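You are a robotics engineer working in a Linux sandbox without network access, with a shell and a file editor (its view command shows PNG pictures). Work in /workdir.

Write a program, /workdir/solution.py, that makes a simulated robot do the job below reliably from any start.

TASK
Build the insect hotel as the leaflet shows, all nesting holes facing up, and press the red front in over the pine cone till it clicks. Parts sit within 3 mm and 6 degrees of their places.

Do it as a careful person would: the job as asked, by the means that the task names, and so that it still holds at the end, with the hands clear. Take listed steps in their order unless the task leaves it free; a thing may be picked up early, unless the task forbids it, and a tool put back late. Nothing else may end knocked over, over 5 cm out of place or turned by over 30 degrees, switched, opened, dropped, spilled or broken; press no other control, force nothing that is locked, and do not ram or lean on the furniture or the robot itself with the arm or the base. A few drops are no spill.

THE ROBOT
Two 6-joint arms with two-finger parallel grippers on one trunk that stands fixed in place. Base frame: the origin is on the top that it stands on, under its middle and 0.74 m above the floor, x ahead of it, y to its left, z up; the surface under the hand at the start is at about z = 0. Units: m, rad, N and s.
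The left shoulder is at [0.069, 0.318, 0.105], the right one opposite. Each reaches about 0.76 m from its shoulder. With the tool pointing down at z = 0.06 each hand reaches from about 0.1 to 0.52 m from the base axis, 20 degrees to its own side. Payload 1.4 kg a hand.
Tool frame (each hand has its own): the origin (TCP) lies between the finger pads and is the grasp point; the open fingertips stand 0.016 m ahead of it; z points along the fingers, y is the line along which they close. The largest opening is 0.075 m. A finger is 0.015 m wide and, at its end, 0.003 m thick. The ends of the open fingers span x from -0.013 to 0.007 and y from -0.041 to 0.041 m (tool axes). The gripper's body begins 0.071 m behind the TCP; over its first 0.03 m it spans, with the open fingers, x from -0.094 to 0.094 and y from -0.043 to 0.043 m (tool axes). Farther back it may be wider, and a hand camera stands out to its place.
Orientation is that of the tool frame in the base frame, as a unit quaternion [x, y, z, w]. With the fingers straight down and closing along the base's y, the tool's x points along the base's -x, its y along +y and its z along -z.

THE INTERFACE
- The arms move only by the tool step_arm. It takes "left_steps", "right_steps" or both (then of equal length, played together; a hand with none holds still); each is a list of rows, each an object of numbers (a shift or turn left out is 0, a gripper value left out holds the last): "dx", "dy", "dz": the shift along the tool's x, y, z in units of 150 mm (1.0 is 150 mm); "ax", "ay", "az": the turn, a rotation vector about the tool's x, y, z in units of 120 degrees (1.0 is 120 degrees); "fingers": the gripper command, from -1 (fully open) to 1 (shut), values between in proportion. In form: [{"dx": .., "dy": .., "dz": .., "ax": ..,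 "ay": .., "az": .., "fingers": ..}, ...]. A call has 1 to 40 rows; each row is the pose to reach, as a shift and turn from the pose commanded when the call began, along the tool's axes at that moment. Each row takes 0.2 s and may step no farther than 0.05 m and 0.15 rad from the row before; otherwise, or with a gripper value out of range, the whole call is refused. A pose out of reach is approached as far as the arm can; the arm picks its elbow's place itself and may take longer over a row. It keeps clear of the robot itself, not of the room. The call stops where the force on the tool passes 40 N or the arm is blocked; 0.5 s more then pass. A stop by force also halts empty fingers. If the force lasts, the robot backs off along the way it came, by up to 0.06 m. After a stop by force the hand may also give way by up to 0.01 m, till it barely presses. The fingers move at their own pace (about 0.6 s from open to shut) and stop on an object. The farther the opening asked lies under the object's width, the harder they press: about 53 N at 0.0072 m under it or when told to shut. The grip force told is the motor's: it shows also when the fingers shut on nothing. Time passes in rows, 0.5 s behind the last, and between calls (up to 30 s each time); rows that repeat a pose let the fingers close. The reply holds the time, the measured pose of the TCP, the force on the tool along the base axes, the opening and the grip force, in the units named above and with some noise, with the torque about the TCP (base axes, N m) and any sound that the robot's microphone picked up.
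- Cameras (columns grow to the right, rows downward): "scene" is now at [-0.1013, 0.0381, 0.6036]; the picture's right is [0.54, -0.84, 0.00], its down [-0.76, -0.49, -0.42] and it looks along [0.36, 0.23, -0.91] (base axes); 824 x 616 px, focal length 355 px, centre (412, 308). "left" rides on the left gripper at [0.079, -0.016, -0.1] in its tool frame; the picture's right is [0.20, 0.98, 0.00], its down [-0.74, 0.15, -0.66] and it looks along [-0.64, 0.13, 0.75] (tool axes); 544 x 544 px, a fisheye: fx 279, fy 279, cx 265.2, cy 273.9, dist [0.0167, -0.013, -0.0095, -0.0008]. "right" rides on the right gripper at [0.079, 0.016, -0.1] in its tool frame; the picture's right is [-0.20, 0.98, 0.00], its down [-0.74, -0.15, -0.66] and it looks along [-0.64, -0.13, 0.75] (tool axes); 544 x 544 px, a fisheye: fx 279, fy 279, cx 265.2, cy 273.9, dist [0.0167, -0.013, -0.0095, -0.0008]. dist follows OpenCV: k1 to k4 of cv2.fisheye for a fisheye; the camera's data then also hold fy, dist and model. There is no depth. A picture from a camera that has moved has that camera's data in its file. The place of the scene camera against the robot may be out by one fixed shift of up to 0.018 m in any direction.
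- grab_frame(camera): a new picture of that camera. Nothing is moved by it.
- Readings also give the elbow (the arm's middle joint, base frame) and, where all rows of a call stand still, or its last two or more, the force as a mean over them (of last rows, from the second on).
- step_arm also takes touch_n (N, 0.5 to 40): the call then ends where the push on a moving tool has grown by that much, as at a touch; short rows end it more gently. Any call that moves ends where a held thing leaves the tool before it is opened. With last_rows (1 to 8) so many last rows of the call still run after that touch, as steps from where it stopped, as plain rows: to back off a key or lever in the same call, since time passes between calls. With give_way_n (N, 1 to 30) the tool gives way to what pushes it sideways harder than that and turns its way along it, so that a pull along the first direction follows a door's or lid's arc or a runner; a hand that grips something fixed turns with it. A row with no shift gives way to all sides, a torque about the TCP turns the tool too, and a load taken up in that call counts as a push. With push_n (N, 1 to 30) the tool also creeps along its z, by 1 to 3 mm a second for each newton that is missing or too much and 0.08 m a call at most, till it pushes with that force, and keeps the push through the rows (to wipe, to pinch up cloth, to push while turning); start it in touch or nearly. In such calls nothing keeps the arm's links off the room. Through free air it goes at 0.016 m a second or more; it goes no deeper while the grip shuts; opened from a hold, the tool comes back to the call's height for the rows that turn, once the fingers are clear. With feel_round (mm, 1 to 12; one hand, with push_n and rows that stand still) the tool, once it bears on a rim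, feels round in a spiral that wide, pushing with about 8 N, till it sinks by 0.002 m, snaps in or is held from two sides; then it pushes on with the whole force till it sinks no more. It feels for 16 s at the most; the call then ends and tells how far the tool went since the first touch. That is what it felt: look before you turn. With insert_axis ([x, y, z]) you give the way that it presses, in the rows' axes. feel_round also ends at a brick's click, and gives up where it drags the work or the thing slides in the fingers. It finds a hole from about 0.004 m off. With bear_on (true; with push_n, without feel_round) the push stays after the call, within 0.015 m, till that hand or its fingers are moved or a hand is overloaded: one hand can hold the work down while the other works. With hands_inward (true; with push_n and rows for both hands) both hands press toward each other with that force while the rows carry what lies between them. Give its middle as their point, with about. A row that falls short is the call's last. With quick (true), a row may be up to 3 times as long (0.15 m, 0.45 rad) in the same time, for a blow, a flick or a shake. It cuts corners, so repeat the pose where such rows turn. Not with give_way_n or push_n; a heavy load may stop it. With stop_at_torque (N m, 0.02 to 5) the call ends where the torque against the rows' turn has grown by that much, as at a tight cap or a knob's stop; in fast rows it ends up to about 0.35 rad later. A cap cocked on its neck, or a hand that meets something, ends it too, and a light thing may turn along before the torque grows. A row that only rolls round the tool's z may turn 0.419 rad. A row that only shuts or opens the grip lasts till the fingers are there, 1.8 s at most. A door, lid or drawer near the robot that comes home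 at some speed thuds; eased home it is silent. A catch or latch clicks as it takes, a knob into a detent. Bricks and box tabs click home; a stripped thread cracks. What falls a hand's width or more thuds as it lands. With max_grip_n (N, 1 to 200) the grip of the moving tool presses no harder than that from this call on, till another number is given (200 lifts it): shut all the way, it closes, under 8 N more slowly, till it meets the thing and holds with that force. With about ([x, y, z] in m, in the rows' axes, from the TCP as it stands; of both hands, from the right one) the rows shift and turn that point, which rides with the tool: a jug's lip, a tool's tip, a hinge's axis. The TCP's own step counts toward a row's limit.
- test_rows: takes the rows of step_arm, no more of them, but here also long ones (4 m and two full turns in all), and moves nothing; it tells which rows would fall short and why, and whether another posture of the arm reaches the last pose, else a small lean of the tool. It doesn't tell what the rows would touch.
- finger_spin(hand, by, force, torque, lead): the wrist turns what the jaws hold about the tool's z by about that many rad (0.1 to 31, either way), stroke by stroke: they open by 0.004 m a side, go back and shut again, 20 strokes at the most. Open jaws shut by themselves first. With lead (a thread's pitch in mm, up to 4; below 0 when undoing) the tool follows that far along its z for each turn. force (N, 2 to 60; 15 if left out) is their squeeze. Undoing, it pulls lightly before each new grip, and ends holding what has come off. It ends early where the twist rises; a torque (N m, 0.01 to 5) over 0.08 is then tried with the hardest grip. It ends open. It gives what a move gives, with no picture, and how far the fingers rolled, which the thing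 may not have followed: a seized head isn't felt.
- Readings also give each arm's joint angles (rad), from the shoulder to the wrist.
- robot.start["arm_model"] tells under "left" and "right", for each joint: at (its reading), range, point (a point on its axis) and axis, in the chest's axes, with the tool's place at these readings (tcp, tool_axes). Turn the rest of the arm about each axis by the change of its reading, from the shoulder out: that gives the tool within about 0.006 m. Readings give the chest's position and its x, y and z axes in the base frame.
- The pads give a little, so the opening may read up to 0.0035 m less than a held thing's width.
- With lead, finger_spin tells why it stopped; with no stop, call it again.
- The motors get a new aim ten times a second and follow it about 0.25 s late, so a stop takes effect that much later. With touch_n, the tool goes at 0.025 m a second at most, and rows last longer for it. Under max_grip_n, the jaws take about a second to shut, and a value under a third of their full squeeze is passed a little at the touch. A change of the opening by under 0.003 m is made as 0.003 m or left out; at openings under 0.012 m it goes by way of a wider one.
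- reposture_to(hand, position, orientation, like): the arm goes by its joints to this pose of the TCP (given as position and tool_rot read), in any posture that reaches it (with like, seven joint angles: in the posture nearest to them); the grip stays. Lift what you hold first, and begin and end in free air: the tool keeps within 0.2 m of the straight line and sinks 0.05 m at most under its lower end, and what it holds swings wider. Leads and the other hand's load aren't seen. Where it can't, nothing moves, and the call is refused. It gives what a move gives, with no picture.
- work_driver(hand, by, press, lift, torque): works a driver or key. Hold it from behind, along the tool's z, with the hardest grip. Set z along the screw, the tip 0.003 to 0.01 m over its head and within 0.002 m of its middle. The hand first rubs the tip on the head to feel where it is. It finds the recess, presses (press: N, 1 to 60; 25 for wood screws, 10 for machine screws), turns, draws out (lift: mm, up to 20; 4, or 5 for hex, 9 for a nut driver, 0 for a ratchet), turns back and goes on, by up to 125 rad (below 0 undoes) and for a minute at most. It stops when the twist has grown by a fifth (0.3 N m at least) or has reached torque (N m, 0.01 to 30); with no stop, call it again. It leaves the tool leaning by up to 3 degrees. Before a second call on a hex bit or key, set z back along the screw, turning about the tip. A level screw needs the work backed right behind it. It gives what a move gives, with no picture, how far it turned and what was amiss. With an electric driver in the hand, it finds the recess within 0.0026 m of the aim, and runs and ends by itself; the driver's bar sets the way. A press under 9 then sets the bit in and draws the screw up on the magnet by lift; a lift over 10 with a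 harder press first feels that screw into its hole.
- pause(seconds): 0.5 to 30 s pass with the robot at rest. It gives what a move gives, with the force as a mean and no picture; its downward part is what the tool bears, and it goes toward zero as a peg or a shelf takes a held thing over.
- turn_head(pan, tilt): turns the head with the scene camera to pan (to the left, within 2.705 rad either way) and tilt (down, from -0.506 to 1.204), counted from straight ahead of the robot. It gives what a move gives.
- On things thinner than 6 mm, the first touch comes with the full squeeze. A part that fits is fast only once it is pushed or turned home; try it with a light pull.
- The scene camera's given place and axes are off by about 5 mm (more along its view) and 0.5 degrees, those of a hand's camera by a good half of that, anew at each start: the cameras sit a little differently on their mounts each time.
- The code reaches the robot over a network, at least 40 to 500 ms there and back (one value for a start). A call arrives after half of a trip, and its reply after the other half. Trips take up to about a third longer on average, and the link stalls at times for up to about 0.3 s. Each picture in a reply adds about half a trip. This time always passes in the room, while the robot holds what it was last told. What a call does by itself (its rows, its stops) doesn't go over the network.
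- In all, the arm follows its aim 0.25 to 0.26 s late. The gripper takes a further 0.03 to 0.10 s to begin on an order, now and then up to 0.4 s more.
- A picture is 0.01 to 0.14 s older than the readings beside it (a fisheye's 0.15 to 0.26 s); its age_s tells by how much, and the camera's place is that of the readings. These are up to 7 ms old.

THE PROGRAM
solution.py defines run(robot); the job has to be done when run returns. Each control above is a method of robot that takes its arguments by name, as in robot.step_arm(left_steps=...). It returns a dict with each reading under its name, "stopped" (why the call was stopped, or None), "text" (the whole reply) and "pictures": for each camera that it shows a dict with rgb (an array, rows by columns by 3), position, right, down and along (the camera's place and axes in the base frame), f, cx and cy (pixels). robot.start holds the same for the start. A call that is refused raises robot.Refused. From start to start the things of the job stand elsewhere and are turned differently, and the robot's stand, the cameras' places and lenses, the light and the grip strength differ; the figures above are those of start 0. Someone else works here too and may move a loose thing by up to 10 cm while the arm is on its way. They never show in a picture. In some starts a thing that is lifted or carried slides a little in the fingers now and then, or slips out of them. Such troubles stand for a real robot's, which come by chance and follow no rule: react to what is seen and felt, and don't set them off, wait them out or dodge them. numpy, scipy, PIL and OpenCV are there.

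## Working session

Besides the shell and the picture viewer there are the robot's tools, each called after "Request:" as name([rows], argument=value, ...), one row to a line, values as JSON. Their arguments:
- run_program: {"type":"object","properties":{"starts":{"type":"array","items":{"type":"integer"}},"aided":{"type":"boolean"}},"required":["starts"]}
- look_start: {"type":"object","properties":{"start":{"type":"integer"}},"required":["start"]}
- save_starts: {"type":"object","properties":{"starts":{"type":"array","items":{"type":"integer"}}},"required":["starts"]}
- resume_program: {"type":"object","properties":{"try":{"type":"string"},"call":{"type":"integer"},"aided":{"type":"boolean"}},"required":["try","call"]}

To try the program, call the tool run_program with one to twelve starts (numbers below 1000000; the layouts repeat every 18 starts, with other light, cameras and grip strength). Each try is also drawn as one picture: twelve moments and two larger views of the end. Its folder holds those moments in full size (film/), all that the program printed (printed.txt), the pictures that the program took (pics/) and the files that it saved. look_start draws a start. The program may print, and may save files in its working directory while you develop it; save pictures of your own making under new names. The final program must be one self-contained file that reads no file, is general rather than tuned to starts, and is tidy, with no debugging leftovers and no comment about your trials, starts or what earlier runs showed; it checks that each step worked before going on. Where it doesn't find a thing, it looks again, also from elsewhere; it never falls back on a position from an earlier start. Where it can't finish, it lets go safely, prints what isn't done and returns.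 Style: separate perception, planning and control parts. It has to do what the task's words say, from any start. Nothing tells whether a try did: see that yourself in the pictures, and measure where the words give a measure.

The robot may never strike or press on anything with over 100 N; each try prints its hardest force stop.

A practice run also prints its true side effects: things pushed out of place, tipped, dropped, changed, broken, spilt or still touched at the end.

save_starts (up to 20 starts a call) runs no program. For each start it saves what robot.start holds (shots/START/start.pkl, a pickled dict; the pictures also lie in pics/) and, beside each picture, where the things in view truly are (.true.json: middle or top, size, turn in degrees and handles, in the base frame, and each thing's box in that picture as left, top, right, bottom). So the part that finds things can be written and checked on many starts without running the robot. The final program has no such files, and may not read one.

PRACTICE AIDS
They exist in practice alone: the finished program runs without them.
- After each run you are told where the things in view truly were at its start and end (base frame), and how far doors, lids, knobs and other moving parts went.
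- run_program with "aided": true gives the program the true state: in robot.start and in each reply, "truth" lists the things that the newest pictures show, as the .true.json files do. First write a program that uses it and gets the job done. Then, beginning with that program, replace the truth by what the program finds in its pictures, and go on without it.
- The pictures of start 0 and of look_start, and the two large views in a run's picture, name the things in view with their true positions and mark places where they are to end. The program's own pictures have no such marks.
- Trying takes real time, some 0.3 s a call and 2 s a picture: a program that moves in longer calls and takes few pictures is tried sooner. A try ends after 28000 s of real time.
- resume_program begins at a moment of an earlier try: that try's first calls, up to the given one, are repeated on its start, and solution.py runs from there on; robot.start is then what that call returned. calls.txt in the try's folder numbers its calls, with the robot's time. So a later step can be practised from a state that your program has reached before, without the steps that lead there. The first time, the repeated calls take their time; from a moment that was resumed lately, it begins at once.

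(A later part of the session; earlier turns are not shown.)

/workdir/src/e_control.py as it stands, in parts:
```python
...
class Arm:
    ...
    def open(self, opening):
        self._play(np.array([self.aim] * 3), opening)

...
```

Request:
run_program(starts=[198,203,205,206,199,200,201,202,204,208], aided=true)

```text
start 198: the program ran to its end; ended at 775 s after 472 calls; force stops 0; side effects: none; picture: runs/035_start198/film.png
truly, at the start (base frame, m): short divider middle [0.35, 0.105, 0.038], turned 0.0 degrees; long divider middle [0.35, 0.045, 0.038], turned 0.0 degrees; bamboo tube middle [0.161, 0.562, 0.046], turned -135.0 degrees; bamboo tube middle [0.102, 0.595, 0.034], turned -171.0 degrees; bamboo tube middle [0.122, 0.463, 0.034], turned 95.0 degrees; bamboo tube middle [0.146, 0.385, 0.034], turned -48.0 degrees; bamboo tube middle [0.3, 0.649, 0.046], turned -177.0 degrees; bamboo tube middle [0.375, 0.716, 0.012], turned 179.0 degrees; bamboo tube middle [0.255, 0.5, 0.046], turned -150.0 degrees; bamboo tube middle [0.255, 0.44, 0.046], turned -100.0 degrees; drilled block middle [0.136, 0.174, 0.034], turned 155.0 degrees; drilled block middle [0.109, 0.046, 0.034], turned 7.0 degrees; drilled block middle [0.202, -0.01, 0.046], turned -90.0 degrees; nesting brick middle [0.134, -0.141, 0.034], turned 88.0 degrees; reed bundle middle [0.335, 0.44, 0.046], turned -90.0 degrees; pine cone middle [0.408, 0.445, 0.033], turned -90.0 degrees
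truly, at the end (base frame, m): short divider middle [0.35, 0.105, 0.038], turned 0.0 degrees; long divider middle [0.35, 0.045, 0.038], turned 0.0 degrees; bamboo tube middle [0.161, 0.562, 0.046], turned -135.0 degrees; bamboo tube middle [0.102, 0.595, 0.034], turned -171.0 degrees; bamboo tube middle [0.122, 0.463, 0.034], turned 95.0 degrees; bamboo tube middle [0.146, 0.385, 0.034], turned -48.0 degrees; bamboo tube middle [0.375, 0.716, 0.012], turned 179.0 degrees; bamboo tube middle [0.255, 0.5, 0.046], turned -150.0 degrees; bamboo tube middle [0.255, 0.44, 0.046], turned -100.0 degrees; drilled block middle [0.136, 0.174, 0.034], turned 155.0 degrees; drilled block middle [0.109, 0.046, 0.034], turned 7.0 degrees; drilled block middle [0.202, -0.01, 0.046], turned -90.0 degrees; nesting brick middle [0.134, -0.141, 0.034], turned 88.0 degrees; reed bundle middle [0.334, 0.44, 0.046], turned -90.0 degrees; pine cone middle [0.405, 0.446, 0.033], turned -77.0 degrees; roof board middle [0.35, -0.024, 0.052], turned 0.0 degrees

start 203: the program ran to its end; ended at 816 s after 469 calls; force stops 0; side effects: none; picture: runs/035_start203/film.png
truly, at the start (base frame, m): short divider middle [0.4, -0.145, 0.038], turned 0.0 degrees; long divider middle [0.4, -0.205, 0.038], turned 0.0 degrees; bamboo tube middle [0.165, 0.315, 0.012], turned -90.0 degrees; bamboo tube middle [0.15, 0.097, 0.034], turned -106.0 degrees; bamboo tube middle [0.173, 0.153, 0.012], turned 91.0 degrees; bamboo tube middle [0.301, 0.463, 0.012], turned -179.0 degrees; bamboo tube middle [0.305, 0.31, 0.046], turned 160.0 degrees; bamboo tube middle [0.305, 0.25, 0.046], turned -150.0 degrees; bamboo tube middle [0.305, 0.19, 0.046], turned -100.0 degrees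; drilled block middle [0.166, -0.027, 0.034], turned 60.0 degrees; drilled block middle [0.165, -0.207, 0.025], turned 93.0 degrees; drilled block middle [0.145, 0.044, 0.034], turned 104.0 degrees; nesting brick middle [0.243, -0.44, 0.025], turned 11.0 degrees; reed bundle middle [0.375, 0.199, 0.046], turned -172.0 degrees; pine cone middle [0.458, 0.195, 0.033], turned -90.0 degrees; roof board middle [0.4, -0.274, 0.052], turned 0.0 degrees
truly, at the end (base frame, m): short divider middle [0.4, -0.145, 0.038], turned 0.0 degrees; long divider middle [0.4, -0.205, 0.038], turned 0.0 degrees; bamboo tube middle [0.171, 0.4, 0.034], turned -75.0 degrees; bamboo tube middle [0.165, 0.315, 0.012], turned -90.0 degrees; bamboo tube middle [0.15, 0.097, 0.034], turned -106.0 degrees; bamboo tube middle [0.173, 0.153, 0.012], turned 91.0 degrees; bamboo tube middle [0.301, 0.463, 0.012], turned -179.0 degrees; bamboo tube middle [0.305, 0.31, 0.046], turned 160.0 degrees; bamboo tube middle [0.305, 0.25, 0.046], turned -150.0 degrees; bamboo tube middle [0.305, 0.19, 0.046], turned -100.0 degrees; drilled block middle [0.166, -0.027, 0.034], turned 60.0 degrees; drilled block middle [0.165, -0.207, 0.025], turned 93.0 degrees; drilled block middle [0.145, 0.044, 0.034], turned 104.0 degrees; nesting brick middle [0.243, -0.44, 0.025], turned 11.0 degrees; reed bundle middle [0.375, 0.199, 0.046], turned -172.0 degrees; pine cone middle [0.458, 0.196, 0.033], turned -90.0 degrees

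start 205: the program ran to its end; ended at 906 s after 471 calls; force stops 0; side effects: none; picture: runs/035_start205/film.png
truly, at the start (base frame, m): short divider middle [0.4, 0.055, 0.038], turned 0.0 degrees; long divider middle [0.4, -0.005, 0.038], turned 0.0 degrees; bamboo tube middle [0.245, 0.57, 0.046], turned -90.0 degrees; bamboo tube middle [0.189, 0.577, 0.034], turned 83.0 degrees; bamboo tube middle [0.212, 0.361, 0.046], turned -50.0 degrees; bamboo tube middle [0.158, 0.432, 0.034], turned 146.0 degrees; bamboo tube middle [0.277, 0.664, 0.012], turned -177.0 degrees; bamboo tube middle [0.536, 0.557, 0.012], turned -90.0 degrees; bamboo tube middle [0.288, 0.344, 0.046], turned 21.0 degrees; bamboo tube middle [0.305, 0.39, 0.046], turned -100.0 degrees; drilled block middle [0.154, 0.213, 0.034], turned 153.0 degrees; drilled block middle [0.248, 0.057, 0.046], turned -111.0 degrees; drilled block middle [0.161, 0.077, 0.034], turned 140.0 degrees; nesting brick middle [0.174, -0.08, 0.04], turned -132.0 degrees; reed bundle middle [0.373, 0.364, 0.046], turned -122.0 degrees; pine cone middle [0.458, 0.395, 0.033], turned -90.0 degrees
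truly, at the end (base frame, m): short divider middle [0.4, 0.055, 0.038], turned 0.0 degrees; long divider middle [0.4, -0.005, 0.038], turned 0.0 degrees; bamboo tube middle [0.212, 0.361, 0.046], turned -50.0 degrees; bamboo tube middle [0.536, 0.557, 0.012], turned -90.0 degrees; bamboo tube middle [0.288, 0.344, 0.046], turned 21.0 degrees; bamboo tube middle [0.305, 0.39, 0.046], turned -100.0 degrees; drilled block middle [0.154, 0.213, 0.034], turned 153.0 degrees; drilled block middle [0.248, 0.057, 0.046], turned -111.0 degrees; drilled block middle [0.161, 0.077, 0.034], turned 140.0 degrees; nesting brick middle [0.174, -0.08, 0.04], turned -131.0 degrees; reed bundle middle [0.373, 0.364, 0.046], turned -122.0 degrees; pine cone middle [0.458, 0.395, 0.033], turned -91.0 degrees; roof board middle [0.4, -0.074, 0.052], turned 0.0 degrees; roof board middle [0.4, -0.139, 0.052], turned 0.0 degrees; gable front middle [0.416, 0.52, 0.024], turned -90.0 degrees; insect hotel case middle [0.347, 0.22, 0.052], turned -90.0 degrees

start 206: the program ran to its end; ended at 910 s after 477 calls; force stops 0; side effects: none; picture: runs/035_start206/film.png
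truly, at the start (base frame, m): short divider middle [0.4, -0.045, 0.038], turned 0.0 degrees; long divider middle [0.4, -0.105, 0.038], turned 0.0 degrees; bamboo tube middle [0.145, 0.446, 0.034], turned 9.0 degrees; bamboo tube middle [0.224, 0.508, 0.046], turned 1.0 degrees; bamboo tube middle [0.196, 0.371, 0.034], turned -157.0 degrees; bamboo tube middle [0.162, 0.235, 0.012], turned -92.0 degrees; bamboo tube middle [0.286, 0.504, 0.046], turned -15.0 degrees; bamboo tube middle [0.375, 0.518, 0.046], turned 165.0 degrees; bamboo tube middle [0.305, 0.35, 0.046], turned -150.0 degrees; bamboo tube middle [0.305, 0.29, 0.046], turned -100.0 degrees; drilled block middle [0.17, 0.115, 0.034], turned -149.0 degrees; drilled block middle [0.16, 0.017, 0.034], turned -15.0 degrees; drilled block middle [0.179, -0.06, 0.034], turned -33.0 degrees; nesting brick middle [0.257, -0.178, 0.046], turned -94.0 degrees; reed bundle middle [0.385, 0.29, 0.046], turned -90.0 degrees; pine cone middle [0.477, 0.309, 0.033], turned 56.0 degrees
truly, at the end (base frame, m): short divider middle [0.4, -0.045, 0.038], turned 0.0 degrees; long divider middle [0.4, -0.105, 0.038], turned 0.0 degrees; bamboo tube middle [0.224, 0.508, 0.046], turned 1.0 degrees; bamboo tube middle [0.196, 0.371, 0.034], turned -157.0 degrees; bamboo tube middle [0.162, 0.235, 0.012], turned -92.0 degrees; bamboo tube middle [0.286, 0.504, 0.046], turned -15.0 degrees; bamboo tube middle [0.375, 0.518, 0.046], turned 165.0 degrees; bamboo tube middle [0.305, 0.35, 0.046], turned -150.0 degrees; bamboo tube middle [0.305, 0.29, 0.046], turned -100.0 degrees; drilled block middle [0.17, 0.115, 0.034], turned -149.0 degrees; drilled block middle [0.16, 0.017, 0.034], turned -15.0 degrees; drilled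 block middle [0.179, -0.06, 0.034], turned -33.0 degrees; nesting brick middle [0.257, -0.178, 0.046], turned -94.0 degrees; reed bundle middle [0.385, 0.29, 0.046], turned -90.0 degrees; pine cone middle [0.478, 0.308, 0.033], turned 59.0 degrees; roof board middle [0.4, -0.174, 0.052], turned 0.0 degrees

start 199: the program ran to its end; ended at 781 s after 298 calls; force stops 0; side effects: none; picture: runs/035_start199/film.png
truly, at the start (base frame, m): short divider middle [0.4, 0.055, 0.038], turned 0.0 degrees; long divider middle [0.4, -0.005, 0.038], turned 0.0 degrees; bamboo tube middle [0.164, 0.567, 0.034], turned 38.0 degrees; bamboo tube middle [0.233, 0.613, 0.046], turned 91.0 degrees; bamboo tube middle [0.164, 0.478, 0.012], turned 90.0 degrees; bamboo tube middle [0.17, 0.422, 0.012], turned -88.0 degrees; bamboo tube middle [0.342, 0.611, 0.046], turned -37.0 degrees; bamboo tube middle [0.533, 0.525, 0.012], turned 90.0 degrees; bamboo tube middle [0.305, 0.45, 0.046], turned -150.0 degrees; bamboo tube middle [0.288, 0.082, 0.046], turned 119.0 degrees; drilled block middle [0.145, 0.121, 0.034], turned -174.0 degrees; drilled block middle [0.176, 0.2, 0.034], turned -41.0 degrees; drilled block middle [0.158, -0.019, 0.034], turned -170.0 degrees; nesting brick middle [0.244, -0.166, 0.046], turned 66.0 degrees; reed bundle middle [0.367, 0.363, 0.046], turned -137.0 degrees; pine cone middle [0.444, 0.356, 0.033], turned -112.0 degrees
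truly, at the end (base frame, m): short divider middle [0.296, 0.219, 0.046], turned 0.0 degrees; long divider middle [0.297, 0.219, 0.046], turned -90.0 degrees; bamboo tube middle [0.164, 0.567, 0.034], turned 38.0 degrees; bamboo tube middle [0.279, 0.236, 0.054], turned -5.0 degrees; bamboo tube middle [0.17, 0.422, 0.012], turned -88.0 degrees; bamboo tube middle [0.533, 0.525, 0.012], turned 90.0 degrees; bamboo tube middle [0.305, 0.45, 0.046], turned -150.0 degrees; bamboo tube middle [0.254, 0.236, 0.054], turned -149.0 degrees; drilled block middle [0.266, 0.176, 0.054], turned -90.0 degrees; drilled block middle [0.266, 0.202, 0.054], turned 90.0 degrees; drilled block middle [0.266, 0.152, 0.054], turned -90.0 degrees; nesting brick middle [0.244, -0.166, 0.046], turned 66.0 degrees; reed bundle middle [0.367, 0.363, 0.046], turned -136.0 degrees; pine cone middle [0.391, 0.218, 0.041], turned -82.0 degrees; roof board middle [0.401, -0.078, 0.051], turned 0.0 degrees; roof board middle [0.4, -0.139, 0.052], turned 0.0 degrees

start 200: the program ran to its end; ended at 848 s after 352 calls; force stops 0; side effects: none; picture: runs/035_start200/film.png
truly, at the start (base frame, m): short divider middle [0.4, -0.145, 0.038], turned 0.0 degrees; long divider middle [0.4, -0.205, 0.038], turned 0.0 degrees; bamboo tube middle [0.257, 0.412, 0.046], turned 51.0 degrees; bamboo tube middle [0.189, 0.415, 0.034], turned -8.0 degrees; bamboo tube middle [0.174, 0.2, 0.034], turned 145.0 degrees; bamboo tube middle [0.173, 0.28, 0.034], turned 15.0 degrees; bamboo tube middle [0.489, 0.289, 0.046], turned 45.0 degrees; bamboo tube middle [0.305, 0.31, 0.046], turned 160.0 degrees; bamboo tube middle [0.401, 0.256, 0.046], turned 26.0 degrees; bamboo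 tube middle [0.305, 0.19, 0.046], turned -100.0 degrees; drilled block middle [0.163, -0.123, 0.034], turned 162.0 degrees; drilled block middle [0.162, -0.026, 0.034], turned 11.0 degrees; drilled block middle [0.188, -0.197, 0.034], turned -26.0 degrees; nesting brick middle [0.218, -0.398, 0.042], turned 86.0 degrees; reed bundle middle [0.379, 0.158, 0.046], turned -77.0 degrees; pine cone middle [0.458, 0.195, 0.033], turned -90.0 degrees
truly, at the end (base frame, m): short divider middle [0.297, 0.019, 0.046], turned -1.0 degrees; long divider middle [0.297, 0.02, 0.046], turned 89.0 degrees; bamboo tube middle [0.257, 0.412, 0.046], turned 51.0 degrees; bamboo tube middle [0.28, 0.037, 0.054], turned -154.0 degrees; bamboo tube middle [0.174, 0.2, 0.034], turned 145.0 degrees; bamboo tube middle [0.173, 0.28, 0.034], turned 15.0 degrees; bamboo tube middle [0.489, 0.289, 0.046], turned 45.0 degrees; bamboo tube middle [0.254, 0.036, 0.054], turned -150.0 degrees; bamboo tube middle [0.401, 0.256, 0.046], turned 26.0 degrees; bamboo tube middle [0.305, 0.19, 0.046], turned -100.0 degrees; drilled block middle [0.266, -0.047, 0.054], turned 89.0 degrees; drilled block middle [0.267, -0.023, 0.054], turned 89.0 degrees; drilled block middle [0.267, 0.002, 0.054], turned 89.0 degrees; nesting brick middle [0.218, -0.399, 0.042], turned 87.0 degrees; reed bundle middle [0.379, 0.158, 0.046], turned -77.0 degrees; pine cone middle [0.391, 0.017, 0.041], turned -17.0 degrees

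start 201: the program ran to its end; ended at 661 s after 256 calls; force stops 0; side effects: none; picture: runs/035_start201/film.png
truly, at the start (base frame, m): short divider middle [0.4, -0.145, 0.038], turned 0.0 degrees; long divider middle [0.4, -0.205, 0.038], turned 0.0 degrees; bamboo tube middle [0.164, 0.316, 0.034], turned -5.0 degrees; bamboo tube middle [0.193, 0.013, 0.034], turned -16.0 degrees; bamboo tube middle [0.173, 0.107, 0.034], turned -147.0 degrees; bamboo tube middle [0.375, 0.435, 0.034], turned 80.0 degrees; bamboo tube middle [0.332, 0.417, 0.046], turned -77.0 degrees; bamboo tube middle [0.339, 0.249, 0.046], turned -88.0 degrees; bamboo tube middle [0.305, 0.19, 0.046], turned -100.0 degrees; drilled block middle [0.269, -0.129, 0.046], turned -5.0 degrees; drilled block middle [0.175, -0.068, 0.034], turned -159.0 degrees; drilled block middle [0.172, -0.143, 0.034], turned -96.0 degrees; nesting brick middle [0.215, -0.27, 0.046], turned 56.0 degrees; reed bundle middle [0.385, 0.19, 0.046], turned -90.0 degrees; pine cone middle [0.469, 0.187, 0.033], turned 16.0 degrees; roof board middle [0.4, -0.274, 0.052], turned 0.0 degrees
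truly, at the end (base frame, m): short divider middle [0.295, 0.019, 0.046], turned -1.0 degrees; long divider middle [0.296, 0.019, 0.046], turned 89.0 degrees; bamboo tube middle [0.169, 0.374, 0.034], turned 24.0 degrees; bamboo tube middle [0.164, 0.316, 0.034], turned -5.0 degrees; bamboo tube middle [0.193, 0.013, 0.034], turned -16.0 degrees; bamboo tube middle [0.279, 0.036, 0.054], turned -97.0 degrees; bamboo tube middle [0.375, 0.435, 0.034], turned 80.0 degrees; bamboo tube middle [0.332, 0.417, 0.046], turned -77.0 degrees; bamboo tube middle [0.253, 0.036, 0.054], turned -135.0 degrees; bamboo tube middle [0.305, 0.19, 0.046], turned -100.0 degrees; drilled block middle [0.265, -0.047, 0.054], turned 90.0 degrees; drilled block middle [0.265, -0.023, 0.054], turned -90.0 degrees; drilled block middle [0.265, 0.001, 0.054], turned -90.0 degrees; nesting brick middle [0.215, -0.27, 0.046], turned 56.0 degrees; reed bundle middle [0.385, 0.19, 0.046], turned -90.0 degrees; pine cone middle [0.391, 0.018, 0.041], turned 15.0 degrees

start 202: the program ran to its end; ended at 766 s after 290 calls; force stops 0; side effects: none; picture: runs/035_start202/film.png
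truly, at the start (base frame, m): short divider middle [0.4, -0.045, 0.038], turned 0.0 degrees; long divider middle [0.4, -0.105, 0.038], turned 0.0 degrees; bamboo tube middle [0.197, 0.483, 0.034], turned -164.0 degrees; bamboo tube middle [0.15, 0.121, 0.034], turned 101.0 degrees; bamboo tube middle [0.188, 0.211, 0.034], turned 52.0 degrees; bamboo tube middle [0.488, 0.388, 0.046], turned -5.0 degrees; bamboo tube middle [0.404, 0.563, 0.012], turned 0.0 degrees; bamboo tube middle [0.357, 0.378, 0.046], turned 179.0 degrees; bamboo tube middle [0.305, 0.29, 0.046], turned -100.0 degrees; drilled block middle [0.168, -0.11, 0.034], turned 103.0 degrees; drilled block middle [0.18, 0.062, 0.039], turned 110.0 degrees; drilled block middle [0.257, -0.115, 0.046], turned -10.0 degrees; nesting brick middle [0.181, -0.223, 0.041], turned -10.0 degrees; reed bundle middle [0.376, 0.267, 0.046], turned 29.0 degrees; pine cone middle [0.458, 0.295, 0.033], turned -90.0 degrees; roof board middle [0.4, -0.174, 0.052], turned 0.0 degrees
truly, at the end (base frame, m): short divider middle [0.296, 0.121, 0.046], turned 0.0 degrees; long divider middle [0.297, 0.12, 0.046], turned 90.0 degrees; bamboo tube middle [0.335, 0.402, 0.029], turned -76.0 degrees; bamboo tube middle [0.17, 0.429, 0.034], turned -9.0 degrees; bamboo tube middle [0.279, 0.138, 0.054], turned -170.0 degrees; bamboo tube middle [0.255, 0.137, 0.054], turned 34.0 degrees; bamboo tube middle [0.488, 0.388, 0.046], turned -5.0 degrees; bamboo tube middle [0.404, 0.563, 0.012], turned 0.0 degrees; bamboo tube middle [0.357, 0.378, 0.046], turned 179.0 degrees; bamboo tube middle [0.305, 0.29, 0.046], turned -100.0 degrees; drilled block middle [0.266, 0.077, 0.054], turned 90.0 degrees; drilled block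 middle [0.266, 0.053, 0.054], turned -90.0 degrees; drilled block middle [0.267, 0.104, 0.054], turned -90.0 degrees; nesting brick middle [0.181, -0.223, 0.041], turned -9.0 degrees; reed bundle middle [0.376, 0.267, 0.046], turned 29.0 degrees; pine cone middle [0.39, 0.12, 0.041], turned -15.0 degrees

start 204: the program ran to its end; ended at 1203 s after 437 calls; force stops 0; side effects: none; picture: runs/035_start204/film.png
truly, at the start (base frame, m): short divider middle [0.4, -0.345, 0.038], turned 0.0 degrees; long divider middle [0.4, -0.405, 0.038], turned 0.0 degrees; bamboo tube middle [0.166, 0.201, 0.012], turned 91.0 degrees; bamboo tube middle [0.193, 0.147, 0.034], turned 140.0 degrees; bamboo tube middle [0.172, 0.067, 0.012], turned -86.0 degrees; bamboo tube middle [0.145, -0.079, 0.034], turned 90.0 degrees; bamboo tube middle [0.298, 0.218, 0.046], turned 97.0 degrees; bamboo tube middle [0.393, 0.123, 0.046], turned -161.0 degrees; bamboo tube middle [0.403, 0.071, 0.046], turned 84.0 degrees; bamboo tube middle [0.305, -0.01, 0.046], turned -100.0 degrees; drilled block middle [0.278, -0.381, 0.046], turned 52.0 degrees; drilled block middle [0.165, -0.46, 0.034], turned 33.0 degrees; drilled block middle [0.189, -0.169, 0.034], turned -170.0 degrees; nesting brick middle [0.217, -0.575, 0.046], turned 168.0 degrees; reed bundle middle [0.387, 0.003, 0.046], turned 82.0 degrees; pine cone middle [0.461, 0.019, 0.033], turned 91.0 degrees
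truly, at the end (base frame, m): short divider middle [0.296, -0.181, 0.046], turned 0.0 degrees; long divider middle [0.297, -0.181, 0.046], turned 90.0 degrees; bamboo tube middle [0.166, 0.201, 0.012], turned 91.0 degrees; bamboo tube middle [0.193, 0.147, 0.034], turned 140.0 degrees; bamboo tube middle [0.172, 0.067, 0.012], turned -86.0 degrees; bamboo tube middle [0.28, -0.164, 0.054], turned 100.0 degrees; bamboo tube middle [0.298, 0.218, 0.046], turned 97.0 degrees; bamboo tube middle [0.393, 0.123, 0.046], turned -161.0 degrees; bamboo tube middle [0.403, 0.071, 0.046], turned 84.0 degrees; bamboo tube middle [0.254, -0.164, 0.054], turned -178.0 degrees; drilled block middle [0.266, -0.223, 0.054], turned 90.0 degrees; drilled block middle [0.266, -0.199, 0.054], turned -91.0 degrees; drilled block middle [0.266, -0.247, 0.054], turned 90.0 degrees; nesting brick middle [0.217, -0.575, 0.046], turned 169.0 degrees; reed bundle middle [0.387, 0.003, 0.046], turned 83.0 degrees; pine cone middle [0.392, -0.179, 0.041], turned -5.0 degrees

start 208: the program ran to its end; ended at 843 s after 304 calls; force stops 0; side effects: none; picture: runs/035_start208/film.png
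truly, at the start (base frame, m): short divider middle [0.4, -0.245, 0.038], turned 0.0 degrees; long divider middle [0.4, -0.305, 0.038], turned 0.0 degrees; bamboo tube middle [0.189, 0.237, 0.034], turned -43.0 degrees; bamboo tube middle [0.17, 0.286, 0.012], turned -88.0 degrees; bamboo tube middle [0.149, 0.051, 0.034], turned 94.0 degrees; bamboo tube middle [0.195, 0.156, 0.034], turned 73.0 degrees; bamboo tube middle [0.305, 0.27, 0.046], turned 110.0 degrees; bamboo tube middle [0.292, 0.369, 0.012], turned -179.0 degrees; bamboo tube middle [0.305, 0.15, 0.046], turned -150.0 degrees; bamboo tube middle [0.305, 0.09, 0.046], turned -100.0 degrees; drilled block middle [0.282, -0.214, 0.046], turned 8.0 degrees; drilled block middle [0.158, -0.1, 0.034], turned 2.0 degrees; drilled block middle [0.19, -0.205, 0.034], turned 163.0 degrees; nesting brick middle [0.168, -0.439, 0.039], turned -121.0 degrees; reed bundle middle [0.385, 0.09, 0.046], turned -90.0 degrees; pine cone middle [0.468, 0.055, 0.033], turned 19.0 degrees
truly, at the end (base frame, m): short divider middle [0.296, -0.081, 0.046], turned -1.0 degrees; long divider middle [0.296, -0.08, 0.046], turned 89.0 degrees; bamboo tube middle [0.189, 0.237, 0.034], turned -43.0 degrees; bamboo tube middle [0.17, 0.286, 0.012], turned -88.0 degrees; bamboo tube middle [0.28, -0.063, 0.054], turned -172.0 degrees; bamboo tube middle [0.254, -0.063, 0.054], turned -150.0 degrees; bamboo tube middle [0.305, 0.27, 0.046], turned 110.0 degrees; bamboo tube middle [0.292, 0.369, 0.012], turned -179.0 degrees; bamboo tube middle [0.305, 0.15, 0.046], turned -150.0 degrees; bamboo tube middle [0.305, 0.09, 0.046], turned -100.0 degrees; drilled block middle [0.265, -0.123, 0.054], turned 90.0 degrees;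 drilled block middle [0.266, -0.098, 0.054], turned 90.0 degrees; drilled block middle [0.265, -0.147, 0.054], turned -90.0 degrees; nesting brick middle [0.168, -0.439, 0.039], turned -121.0 degrees; reed bundle middle [0.385, 0.09, 0.046], turned -90.0 degrees; pine cone middle [0.396, -0.083, 0.041], turned -169.0 degrees
```

```bash
cd /workdir; for s in 199 201 204 208; do echo == $s; grep -h PROBE runs/035_start$s/log.txt | cut -c11-130; done
```

```text
== 199
PROBE 25 16 [-0.8 -0.5 -0.2 -0.1 -4.4 -0.3] [0.9, -0.1, 0.1] cam 99.0
PROBE 25 13 [-0.09 -0.79 -0.32 -0.08 -2.40 -0.18] [0.4, -0.4, 0.0] cam 96.1
PROBE 25 10 [-0.3 -0.8 0.2 -0.0 -4.4 -0.1] [0.0, -1.2, -0.4] cam 93.4
PROBE 25 8 [-0.7 -0.5 -0.2 -0.4 -4.4 1.9] [0.5, 0.2, -0.1] cam 91.0
PROBE 25 6 [-0.67 -0.41 0.68 1.97 -2.45 0.46] [-0.8, 1.0, 1.4] cam 90.1
PROBE 25 4 [-1.3 0.2 0.7 3.9 1.4 1.0] [-1.5, 0.7, 0.2] cam 88.6
PROBE 25 2 [-1.8 0.7 1.0 5.8 3.3 1.5] [-0.7, -0.3, 1.6] cam 87.2
PROBE 25 0 [-1.9 0.3 2.8 5.8 3.4 1.5] [-0.7, 0.6, 2.6] cam 87.0
PROBE 25 -2 [-1.7 0.0 4.8 4.4 1.4 -0.9] [-2.0, 1.0, 5.8] cam 86.7
PROBE true [93.0 -1.0 44.0] <396.0 217.5 44.1 yaw30.3 lean-0.2,-0.3>
PROBE 29 16 [0.14 -0.90 -0.20 1.57 -2.38 3.12] [0.9, 0.4, 0.7] cam 90.4
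PROBE 29 13 [0.1 -0.7 0.5 1.7 -4.9 3.2] [-0.5, -0.1, 0.8] cam 87.8
PROBE 29 10 [0.7 -0.8 -0.4 1.7 -2.4 3.3] [0.1, 0.3, 0.8] cam 84.2
PROBE 29 8 [0.1 -0.1 -0.3 1.1 -0.6 5.3] [-0.8, 0.9, -0.3] cam 82.6
PROBE 29 6 [0.5 -0.3 0.1 1.7 -2.5 3.4] [0.1, 0.5, -0.2] cam 80.7
PROBE 29 4 [-0.4 -0.5 -0.6 1.8 -0.6 3.6] [0.2, 0.6, 0.7] cam 78.3
PROBE 29 2 [-0.7 -0.4 0.2 3.7 -0.6 4.1] [0.0, -0.9, 1.3] cam 77.1
PROBE 29 0 [-0.6 -0.2 2.1 3.7 -0.6 4.1] [-0.5, -0.4, 3.1] cam 77.0
PROBE 29 -2 [-0.7 -0.4 4.0 3.7 -0.6 4.1] [1.3, 0.3, 3.9] cam 76.9
PROBE true [95.0 -2.0 43.0] <397.0 217.0 43.4 yaw30.7 lean-4.3,-0.3>
PROBE 33 16 [-0.0 -0.5 -0.6 1.2 -3.6 6.0] [-0.4, -0.5, -1.0] cam 80.9
PROBE 33 13 [0.6 -0.4 -0.2 1.2 -3.6 6.1] [0.2, 0.2, -0.5] cam 78.3
PROBE 33 10 [0.8 -0.9 1.7 -0.1 -3.6 3.6] [0.0, 1.7, 2.7] cam 77.2
PROBE 33 8 [0.8 -1.1 3.7 -0.0 -3.6 3.6] [0.6, 1.1, 2.6] cam 77.2
PROBE 33 6 [0.9 -1.2 5.9 -1.9 -8.0 3.0] [0.9, 0.5, 5.0] cam 76.9
PROBE true [96.0 -3.0 53.0] <398.6 216.2 53.3 yaw30.9 lean-8.7,0.0>
PROBE 21 16 [0.7 -0.2 0.2 -4.0 -2.9 -4.0] [-0.2, 0.1, -0.3] cam 108.1
PROBE 21 13 [-0.34 0.57 -0.22 -2.43 -1.00 -1.53] [0.1, 0.2, -1.4] cam 105.0
PROBE 21 10 [-0.5 0.0 0.1 -2.0 -1.0 -3.4] [-1.1, 0.3, 0.3] cam 102.3
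PROBE 21 8 [-0.94 0.41 1.09 -2.35 -1.01 -1.41] [-0.1, -0.3, 0.7] cam 101.3
PROBE 21 6 [-2.2 0.7 0.6 -2.4 3.2 -1.3] [-1.5, 0.3, 0.9] cam 99.3
PROBE 21 4 [-2.6 0.4 1.8 -4.0 5.2 -3.5] [-0.7, 0.5, 0.9] cam 98.7
PROBE 21 2 [-3.4 0.1 2.3 -3.9 7.1 -3.5] [-0.7, 0.1, 3.2] cam 97.4
PROBE 21 0 [-3.4 -0.2 4.1 -3.9 5.2 -3.5] [-1.3, 1.0, 3.7] cam 97.0
PROBE 21 -2 [-3.3 0.2 5.9 -5.9 3.2 -3.9] [-2.3, 0.5, 5.0] cam 96.6
PROBE true [92.0 -1.0 46.0] <394.4 217.6 45.2 yaw30.2 lean3.9,0.3>
PROBE grip [0.6 -0.0 11.3]
PROBE last [94.0 -2.0 48.0] <396.9 217.1 48.4 yaw30.3 lean-0.7,-0.0>
== 201
PROBE 25 16 [0.6 0.3 1.0 -0.4 -6.9 0.8] [0.8, 0.2, 0.0] cam 98.2
PROBE 25 13 [0.7 0.1 1.2 -0.3 -8.9 0.8] [0.6, 0.0, -0.4] cam 95.2
PROBE 25 10 [0.4 0.2 0.6 0.1 -7.0 -1.2] [-0.9, -0.6, -0.1] cam 91.8
PROBE 25 8 [0.2 -0.1 2.1 0.1 -7.0 -1.2] [0.5, 0.3, 1.2] cam 91.3
PROBE 25 6 [0.3 -0.1 4.1 0.2 -7.0 -1.2] [-0.3, -0.3, 2.7] cam 91.3
PROBE 25 4 [-0.0 -0.1 6.0 0.2 -9.0 -1.1] [0.4, 0.5, 1.2] cam 91.0
PROBE true [94.0 -2.0 53.0] <398.6 24.1 51.3 yaw-0.2 lean-1.0,0.0>
PROBE 29 16 [0.5 -0.8 0.9 -2.2 -6.5 -1.3] [-0.3, 0.2, 0.2] cam 89.4
PROBE 29 13 [-0.25 -0.30 0.67 1.57 -2.58 -0.34] [0.1, 1.0, 0.7] cam 86.6
PROBE 29 10 [0.8 -0.4 1.4 -0.7 -6.5 1.1] [-0.1, 0.1, 0.5] cam 83.9
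PROBE 29 8 [0.9 -0.2 1.8 -0.7 -6.6 1.1] [0.7, -0.4, -0.2] cam 82.3
PROBE 29 6 [0.8 -0.5 2.3 -0.6 -6.6 1.1] [1.1, 0.3, 0.5] cam 80.8
PROBE 29 4 [0.5 -0.5 3.7 -0.6 -6.6 1.1] [0.2, 0.3, 0.0] cam 80.2
PROBE 29 2 [0.1 -0.2 3.8 -0.6 -6.7 1.1] [1.1, 0.2, 0.3] cam 78.2
PROBE 29 0 [0.2 -0.1 5.6 -0.6 -6.7 1.1] [-1.0, 0.4, 4.0] cam 78.0
PROBE true [94.0 -2.0 48.0] <398.9 24.1 46.8 yaw-0.1 lean-4.9,0.1>
PROBE 33 16 [0.5 -0.4 1.7 -1.2 -6.5 1.4] [-0.7, 0.9, 0.2] cam 81.2
PROBE 33 13 [1.3 -1.5 1.1 0.8 -6.5 2.0] [-0.9, 0.9, -0.5] cam 77.6
PROBE 33 10 [1.0 -1.5 3.4 -1.1 -6.5 1.4] [0.3, -1.0, 3.8] cam 76.9
PROBE 33 8 [1.1 -1.9 5.2 -2.4 -6.6 -1.1] [0.6, -0.6, 4.0] cam 76.7
PROBE true [95.0 -4.0 56.0] <399.7 22.3 54.5 yaw-0.2 lean-8.9,0.2>
PROBE 21 16 [1.18 0.04 1.11 -2.10 -1.99 0.10] [-0.1, -0.2, 0.6] cam 107.5
PROBE 21 13 [1.1 -0.2 2.7 -4.0 -2.1 -0.3] [-1.1, -0.9, 1.2] cam 106.1
PROBE 21 10 [0.23 0.96 2.52 -1.69 -0.14 -1.93] [0.0, -0.9, 1.7] cam 103.1
PROBE 21 8 [0.2 0.9 4.4 -1.6 -2.1 -1.9] [-1.4, -0.2, 3.2] cam 102.8
PROBE 21 6 [0.3 1.0 6.3 -2.0 -2.1 0.0] [-0.1, -1.2, 4.7] cam 102.7
PROBE true [93.0 -2.0 55.0] <398.9 25.2 53.6 yaw-0.1 lean3.4,0.2>
PROBE grip [-0.3 -0.0 9.8]
PROBE last [94.0 -2.0 54.0] <398.5 24.1 52.2 yaw-0.3 lean-0.9,0.0>
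== 204
PROBE 25 16 [0.5 -0.0 0.2 -1.9 -5.9 -2.7] [0.5, 0.0, 0.3] cam 97.9
PROBE 25 13 [0.7 0.2 0.6 -1.9 -5.9 -2.7] [0.3, 0.5, -0.1] cam 95.3
PROBE 25 10 [0.4 -0.0 1.5 -1.9 -5.9 -2.7] [0.1, 0.5, 1.6] cam 93.2
PROBE 25 8 [0.4 0.1 3.3 0.1 -7.9 -2.2] [-0.4, 0.6, 2.2] cam 92.8
PROBE 25 6 [0.6 0.1 4.9 2.5 -9.9 -3.7] [-1.3, 0.5, 2.6] cam 92.1
PROBE 25 4 [0.6 0.2 6.5 2.4 -12.3 -3.6] [-2.6, 0.6, 3.7] cam 91.4
PROBE true [95.0 -2.0 53.0] <377.6 -171.5 51.6 yaw-75.3 lean-1.0,-0.2>
PROBE 29 16 [-0.28 0.63 0.00 -0.40 -2.40 -2.34] [-0.5, -1.0, 0.5] cam 89.4
PROBE 29 13 [0.52 0.83 0.51 1.62 -2.42 -1.84] [0.8, 0.0, 0.0] cam 86.9
PROBE 29 10 [0.1 0.3 0.6 -0.3 -4.9 -2.3] [-0.4, -0.8, -0.5] cam 83.6
PROBE 29 8 [0.6 0.3 0.9 -0.3 -4.9 -2.3] [-0.9, -0.2, 1.6] cam 81.9
PROBE 29 6 [0.6 0.4 2.7 1.7 -4.9 -1.8] [-0.4, 0.2, 1.6] cam 81.7
PROBE 29 4 [0.6 0.5 4.4 1.7 -4.9 -1.8] [-1.1, 0.8, 2.6] cam 81.4
PROBE 29 2 [0.7 1.1 5.2 3.1 -8.8 0.8] [0.5, 0.1, 2.0] cam 79.7
PROBE 29 0 [0.9 1.2 6.7 5.4 -13.2 -0.6] [-2.3, 0.0, 4.3] cam 78.7
PROBE true [96.0 -1.0 49.0] <378.0 -170.4 47.8 yaw-75.2 lean-5.1,-0.4>
PROBE 33 16 [-0.18 -0.00 -0.37 -0.70 -2.01 -2.33] [0.2, -0.2, -0.1] cam 80.1
PROBE 33 13 [0.1 0.2 -0.4 -0.7 -3.9 -2.3] [0.9, 0.8, 0.0] cam 76.8
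PROBE 33 10 [0.3 0.8 2.3 0.6 -6.5 0.3] [1.8, 0.1, 3.3] cam 76.2
PROBE 33 8 [0.4 0.8 4.1 0.6 -6.5 0.3] [0.9, -0.4, 4.2] cam 76.0
PROBE 33 6 [0.4 1.0 6.0 2.5 -6.5 0.8] [0.3, 0.0, 7.4] cam 75.9
PROBE true [96.0 -2.0 54.0] <377.5 -170.6 53.2 yaw-75.3 lean-8.7,-0.2>
PROBE 21 16 [1.4 -0.3 1.9 -0.1 -3.8 1.6] [-0.4, 1.1, 1.7] cam 108.4
PROBE 21 13 [1.4 -0.3 4.0 1.9 -3.8 2.0] [0.3, 1.3, 3.5] cam 107.5
PROBE 21 10 [1.4 0.1 4.9 6.2 -5.8 0.8] [-0.9, 2.1, 4.8] cam 105.2
PROBE 21 8 [1.4 0.4 6.7 8.1 -10.1 1.2] [-1.1, 0.6, 2.7] cam 104.5
PROBE true [96.0 -1.0 58.0] <378.4 -171.2 55.8 yaw-75.1 lean3.1,-0.6>
PROBE grip [-0.4 0.0 10.0]
PROBE last [95.0 -2.0 53.0] <377.3 -170.8 51.8 yaw-75.0 lean-0.6,-0.2>
== 208
PROBE 25 16 [1.27 0.33 0.95 -0.23 -2.88 -0.70] [0.2, 0.7, 0.7] cam 99.6
PROBE 25 13 [0.64 -0.18 0.66 -0.17 -2.87 -0.59] [-0.9, -0.2, -1.5] cam 96.3
PROBE 25 10 [0.92 0.21 1.15 -0.16 -0.88 -0.54] [0.1, 0.6, 1.9] cam 94.0
PROBE 25 8 [0.91 0.41 2.95 -0.17 -0.87 -0.54] [-0.1, 1.0, 1.6] cam 93.8
PROBE 25 6 [1.3 0.4 4.7 1.8 -2.8 -0.0] [0.3, 1.5, 1.8] cam 93.3
PROBE 25 4 [1.1 1.0 5.4 3.8 -4.7 0.5] [-1.2, 1.0, 2.6] cam 91.8
PROBE true [98.0 -2.0 50.0] <406.8 -85.5 50.3 yaw-120.3 lean-0.5,-0.4>
PROBE 29 16 [0.9 0.5 0.6 -0.1 -2.4 -3.7] [1.6, -0.2, -0.4] cam 90.5
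PROBE 29 13 [1.1 0.9 1.2 -0.0 -4.3 -3.6] [0.0, -1.1, -0.5] cam 87.8
PROBE 29 10 [0.9 0.6 1.3 0.0 -4.3 -3.5] [-0.6, -0.6, 0.3] cam 84.9
PROBE 29 8 [1.1 0.9 2.7 0.0 -4.2 -3.5] [-0.6, 0.0, 0.2] cam 84.3
PROBE 29 6 [1.0 0.9 3.4 2.0 -6.1 -2.9] [0.5, -0.7, 1.0] cam 82.8
PROBE 29 4 [1.1 1.2 3.9 4.0 -6.6 -2.3] [0.0, -0.5, 0.8] cam 81.2
PROBE 29 2 [0.8 1.5 4.7 5.9 -8.5 -1.7] [-0.2, 0.5, 0.7] cam 79.8
PROBE 29 0 [1.0 1.4 6.3 6.4 -8.5 -3.7] [0.4, 1.0, 1.3] cam 79.4
PROBE true [99.0 -2.0 48.0] <406.7 -85.1 47.2 yaw-120.5 lean-4.7,-0.5>
PROBE 33 16 [0.5 1.2 1.3 3.6 -4.3 -3.5] [0.0, -0.6, -1.2] cam 81.9
PROBE 33 13 [0.5 1.1 0.7 2.3 -4.3 -5.9] [0.1, 0.1, -0.1] cam 78.3
PROBE 33 10 [0.6 1.6 1.9 3.6 -4.8 -3.3] [0.7, -0.5, 2.3] cam 76.4
PROBE 33 8 [0.9 1.7 3.8 5.0 -4.8 -0.8] [-0.1, 0.1, 3.5] cam 76.4
PROBE 33 6 [0.7 2.0 5.7 5.0 -4.7 -0.8] [-0.5, -0.3, 4.3] cam 76.2
PROBE true [99.0 -2.0 53.0] <406.4 -84.5 52.5 yaw-120.2 lean-8.5,-0.4>
PROBE 21 16 [0.1 -0.3 -0.1 -0.6 2.0 4.3] [-0.5, 0.0, 0.8] cam 107.8
PROBE 21 13 [0.83 -0.13 1.66 -0.17 0.10 2.38] [0.1, 0.1, 0.0] cam 106.3
PROBE 21 10 [0.7 0.4 4.2 1.8 -1.8 2.8] [0.1, -0.2, 2.5] cam 105.6
PROBE 21 8 [0.8 0.7 5.0 3.8 -1.8 3.2] [-0.2, 0.8, 2.7] cam 104.4
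PROBE 21 6 [0.9 1.4 5.9 7.7 -3.7 4.0] [0.1, -0.2, 3.9] cam 103.1
PROBE true [99.0 -1.0 53.0] <406.6 -85.1 52.8 yaw-120.1 lean3.5,-0.7>
PROBE grip [-0.8 0.0 10.7]
PROBE last [99.0 -3.0 48.0] <405.5 -85.6 50.9 yaw-120.7 lean-0.3,-0.3>
```

```bash
cd /workdir; cat > dev/cone12.py <<'EOF'
import glob,numpy as np
nan=np.nan; np.set_printoptions(precision=1,suppress=True,linewidth=200)
R=[]
for f in sorted(glob.glob('/workdir/runs/035_*/cone.txt')):
    for l in open(f):
        r=eval(l); r['s']=f[-12:-9]
        if r['tag']=='fail' or r['k']>=44: print(r['s'],r['tag'],np.array(r['g'])*1e3,'%.1f'%(r['w']*1e3),np.array(r['before'])*1e3,np.array(r['shut'])*1e3,r.get('ta'),np.array(r.get('move',0))*1e3)
        else: R.append(r)
for k in range(5):
  for wide in (4,8,16):
    S=[r for r in R if r['k']%5==k and r['wide']==wide]; M=np.array([r['move'] for r in S])*1e3
    print('h %.1f'%np.mean([r['h']*1e3 for r in S]),'wide',wide,len(S),'mean',M.mean(0)[:2],'rms',np.sqrt((M**2).mean(0))[:2],'max %.1f'%np.linalg.norm(M[:,:2],axis=1).max(),'hand',np.mean([r['hand'] for r in S],0)*1e3,'tilt',max(r['ta'] for r in S))
EOF
python dev/cone12.py
```

```text
198 drop [-0.7  0.   0.7] 39.4 [ 0.2  0.3 -1.4] [ 0.3 -0.2 -1.6] 0 [ 1. -1. -1.]
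198 drop [-1.1  0.   1.1] 39.7 [0.  0.4 0.2] [-0.3  0.7 -2.1] 0 [ 0.  1. -1.]
198 drop [-1.4  0.   1.4] 39.4 [ 0.3 -0.  -0.6] [ 0.3 -0.2 -2.2] 0 [ 0.  0. -2.]
198 drop [-1.8  0.   1.8] 39.4 [ 0.2 -0.5 -0.2] [-0.2 -0.3 -1.4] 0 [ 0.  0. -1.]
198 drop [-2.1  0.   2.1] 39.4 [-0.  -1.2 -0.2] [-0.3 -0.3 -2.4] 0 [0. 0. 0.]
198 drop [-2.4  0.   2.4] 39.4 [ 0.1  0.5 -1.3] [ 0.1  0.1 -2.9] 0 [ 0.  0. -1.]
198 drop [-2.8  0.   2.8] 39.0 [-0.3 -0.3 -1.5] [-0.1 -0.5 -2.9] 0 [ 0.  0. -1.]
198 drop [-3.1  0.   3.1] 39.4 [ 0.1 -0.6 -0.6] [-0.4  0.2 -2.9] 0 [ 0.  0. -1.]
198 drop [-3.5  0.   3.5] 39.0 [-0.3 -0.5 -0.6] [-0.3 -0.  -2.4] 0 [0. 0. 0.]
198 drop [-3.8  0.   3.8] 39.0 [-0.4 -0.2  0.6] [-0.8  0.3 -1.7] 0 [0. 0. 0.]
198 drop [-4.2  0.   4.2] 39.0 [-0.4 -0.5  0.7] [-0.2  0.3 -2.1] 0 [0. 0. 0.]
198 drop [-4.5  0.   4.5] 38.7 [-0.1 -1.2  2. ] [-0.4 -0.6 -0.4] 0 [ 0.  0. -1.]
198 drop [-4.9  0.   4.9] 39.0 [ 0.2  0.1 -0. ] [ 0.3  0.5 -2.5] 0 [ 1. -1. -1.]
198 drop [-5.2  0.   5.2] 38.7 [ 0.7  0.6 -0.4] [ 0.4  0.8 -2.4] 0 [0. 0. 0.]
203 drop [-1.  0.  0.] 39.2 [-0.5  0.1  1. ] [-1.  -0.4 -1.4] 0 [ 0.  0. -2.]
203 drop [-1.5  0.   0. ] 39.2 [-0.5 -0.2  0.3] [-0.9 -0.7 -2.1] 0 [-0.3 -1.  -1. ]
203 drop [-2.  0.  0.] 39.2 [-0.6 -0.2 -1.9] [-0.7 -0.3 -2.4] 0 [ 0.  0. -1.]
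203 drop [-2.5  0.   0. ] 39.6 [-0.5 -0.4 -0.5] [-0.2 -0.5 -2.1] 0 [ 0.  0. -2.]
203 drop [-3.  0.  0.] 39.2 [-0.2  0.   0.3] [-0.7 -0.8 -1. ] 0 [ 0.  0. -2.]
203 drop [-3.5  0.   0. ] 39.2 [-0.5  0.2  0.5] [-0.4  0.3 -1.6] 0 [ 0.  0. -1.]
203 drop [-4.  0.  0.] 39.2 [0.2 0.5 0.6] [-0.6 -0.8 -0.8] 0 [ 0.  0. -2.]
203 drop [-4.5  0.   0. ] 39.2 [-0.4  0.2 -0.5] [-0.5  0.  -2.6] 0 [-1.   0.3 -2. ]
203 drop [-5.  0.  0.] 39.2 [0.6 0.6 0.9] [-0.1  0.4 -2.3] 0 [0. 0. 0.]
203 drop [-5.5  0.   0. ] 38.8 [0.3 0.2 1.7] [-0.3 -0.2  0.9] 0 [ 0.3  1.  -2. ]
203 drop [-6.  0.  0.] 39.4 [ 0.2 -0.3 -0.5] [-0.5 -1.  -1.9] 0 [-0.3 -1.  -1. ]
203 drop [-6.5  0.   0. ] 39.2 [0.2 1.  1.4] [0.2 0.7 1.3] 0 [ 0.  0. -2.]
203 drop [-7.  0.  0.] 39.2 [ 0.3 -0.4 -0.2] [ 0.7 -0.1 -1.2] 0 [0. 0. 0.]
203 drop [-7.5  0.   0. ] 39.2 [-0.3 -0.  -1.5] [ 0.3  0.4 -1.5] 0 [ 0.  0. -2.]
205 drop [-1.  0.  0.] 39.2 [ 0.7  0.7 -1.3] [ 1.3 -0.1 -2.3] 0 [0.3 1.  0. ]
205 drop [-1.5  0.   0. ] 39.6 [ 0.1  1.6 -0.1] [ 0.4  0.9 -3. ] 1 [0. 0. 0.]
205 drop [-2.  0.  0.] 39.6 [ 1.1 -0.3 -2. ] [ 1.4 -0.7 -2.2] 2 [-1.   0.3 -1. ]
205 drop [-2.5  0.   0. ] 39.6 [ 0.8  0.6 -1.1] [ 1.   0.2 -3.1] 0 [ 0.  0. -1.]
205 drop [-3.  0.  0.] 39.6 [ 0.7 -0.2 -1.4] [ 0.7 -0.3 -3.3] 0 [0. 0. 0.]
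205 drop [-3.5  0.   0. ] 39.2 [ 0.2  0.2 -0.6] [ 0.1 -0.1 -2.1] 1 [ 0.  0. -2.]
205 drop [-4.  0.  0.] 39.6 [ 0.   0.8 -0.5] [ 0.1  0.5 -3.5] 1 [0. 0. 0.]
205 drop [-4.5  0.   0. ] 39.6 [-0.2 -0.  -3. ] [-0.3  0.  -3.1] 0 [0. 0. 0.]
205 drop [-5.  0.  0.] 39.2 [-0.1  1.1  0.6] [ 0.   0.2 -1.7] 0 [ 0.  0. -1.]
205 drop [-5.5  0.   0. ] 39.2 [ 0.1 -0.2 -1.1] [ 0.2  0.1 -1.9] 0 [0. 0. 0.]
205 drop [-6.  0.  0.] 39.2 [0.3 1.2 0.1] [-0.1  0.6 -0.6] 0 [ 0.  0. -1.]
205 drop [-6.5  0.   0. ] 39.2 [-0.4  0.7 -2.5] [ 0.4  0.9 -3.2] 1 [-0.3 -1.  -1. ]
205 drop [-7.  0.  0.] 39.6 [ 0.3  0.1 -3. ] [ 0.3  0.  -3.7] 0 [-1.   0.3  0. ]
205 drop [-7.5  0.   0. ] 39.2 [ 0.4  0.3 -0.5] [ 0.5 -0.  -1.9] 0 [0. 0. 0.]
206 drop [-0.7  0.   0.7] 39.4 [ 1.2 -0.   1.9] [ 0.8  0.3 -0.3] 0 [ 0.  0. -2.]
206 drop [-1.1  0.   1.1] 39.4 [ 3.3 -0.1  2. ] [ 2.1 -0.7 -1.2] 0 [ 0.  0. -4.]
206 drop [-1.4  0.   1.4] 39.2 [ 1.7 -0.8 -0.1] [ 1.8 -0.5 -0.5] 0 [ 0.  0. -1.]
206 drop [-1.8  0.   1.8] 39.0 [1.  0.2 2.4] [ 0.9 -0.1 -0.2] 0 [ 0.  0. -3.]
206 drop [-2.1  0.   2.1] 38.8 [2.  0.4 2.8] [1.  0.3 0.9] 0 [ 0.  0. -3.]
206 drop [-2.4  0.   2.4] 39.2 [1.7 0.5 2.5] [ 0.7 -0.2 -1.2] 0 [ 0.  0. -2.]
206 drop [-2.8  0.   2.8] 39.0 [1.7 0.1 2.3] [ 0.9 -0.2 -1.1] 0 [-0.3  1.  -4. ]
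206 drop [-3.1  0.   3.1] 38.9 [1.1 1.2 1.7] [ 0.7  0.8 -1.2] 0 [ 0.  0. -1.]
206 drop [-3.5  0.   3.5] 39.2 [1.5 0.7 1.5] [ 1.8  0.9 -1.2] 0 [-0.3  1.  -2. ]
206 drop [-3.8  0.   3.8] 38.4 [-0.1  0.5  1.4] [-0.3  1.   0.8] 5 [-2.9 -0.8  0. ]
206 drop [-4.2  0.   4.2] 39.0 [1.3 1.4 0.2] [ 0.9  0.7 -2.5] 0 [-1.  -0.3  0. ]
206 drop [-4.5  0.   4.5] 39.0 [-0.   1.9 -2.2] [ 0.3  1.1 -3.3] 0 [0. 0. 0.]
206 drop [-4.9  0.   4.9] 39.0 [1.8 0.4 0.2] [ 0.1  0.2 -3.5] 0 [0. 0. 0.]
206 drop [-5.2  0.   5.2] 38.8 [ 1.5  0.2 -1.3] [ 0.9 -0.3 -3. ] 0 [ 0.3 -1.   0. ]
h 0.7 wide 4 12 mean [ 0.1 -0.1] rms [0.3 0.3] max 1.0 hand [-0.2  0.1 -0.8] tilt 1
h 0.7 wide 8 12 mean [0.1 0.1] rms [0.3 0.3] max 1.0 hand [-0.1 -0.1 -1.2] tilt 1
h 0.8 wide 16 12 mean [-0.   0.2] rms [0.1 0.4] max 1.0 hand [-0.1 -0.  -1.1] tilt 1
h 2.3 wide 4 12 mean [-0.1  0.1] rms [0.5 0.7] max 1.4 hand [-0.   0.2 -0.7] tilt 0
h 2.2 wide 8 12 mean [-0.  -0.1] rms [0.5 0.4] max 1.4 hand [-0.2 -0.2 -1. ] tilt 1
h 2.3 wide 16 12 mean [-0.1  0.1] rms [0.5 0.1] max 1.0 hand [-0.1  0.  -0.5] tilt 0
h 4.8 wide 4 12 mean [-0.  -0.1] rms [0.7 0.8] max 2.2 hand [-0.   0.  -0.5] tilt 1
h 4.5 wide 8 12 mean [-0.1 -0.1] rms [0.4 0.3] max 1.4 hand [-0.1  0.2 -0.5] tilt 0
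h 5.7 wide 16 12 mean [-0.4  0.6] rms [1.4 0.9] max 5.0 hand [-0.2  0.1 -0.6] tilt 1
h 8.7 wide 4 12 mean [0.1 0.2] rms [0.3 1. ] max 3.0 hand [ 0.  -0.1 -0.5] tilt 0
h 9.0 wide 8 12 mean [-0.2 -0.1] rms [0.9 0.7] max 3.2 hand [-0.2  0.  -0.5] tilt 1
h 9.4 wide 16 12 mean [-0.  -0.5] rms [0.6 1.3] max 4.0 hand [-0.2  0.  -0.7] tilt 1
h 13.2 wide 4 12 mean [0.  0.3] rms [0.5 0.6] max 1.4 hand [-0.  -0.  -0.5] tilt 1
h 13.2 wide 8 12 mean [0.1 0.1] rms [0.4 0.3] max 1.4 hand [-0.1  0.2 -0.5] tilt 1
h 13.5 wide 16 8 mean [ 0.2 -0.1] rms [0.7 1.3] max 3.2 hand [-0.2 -0.1 -0.4] tilt 1
```

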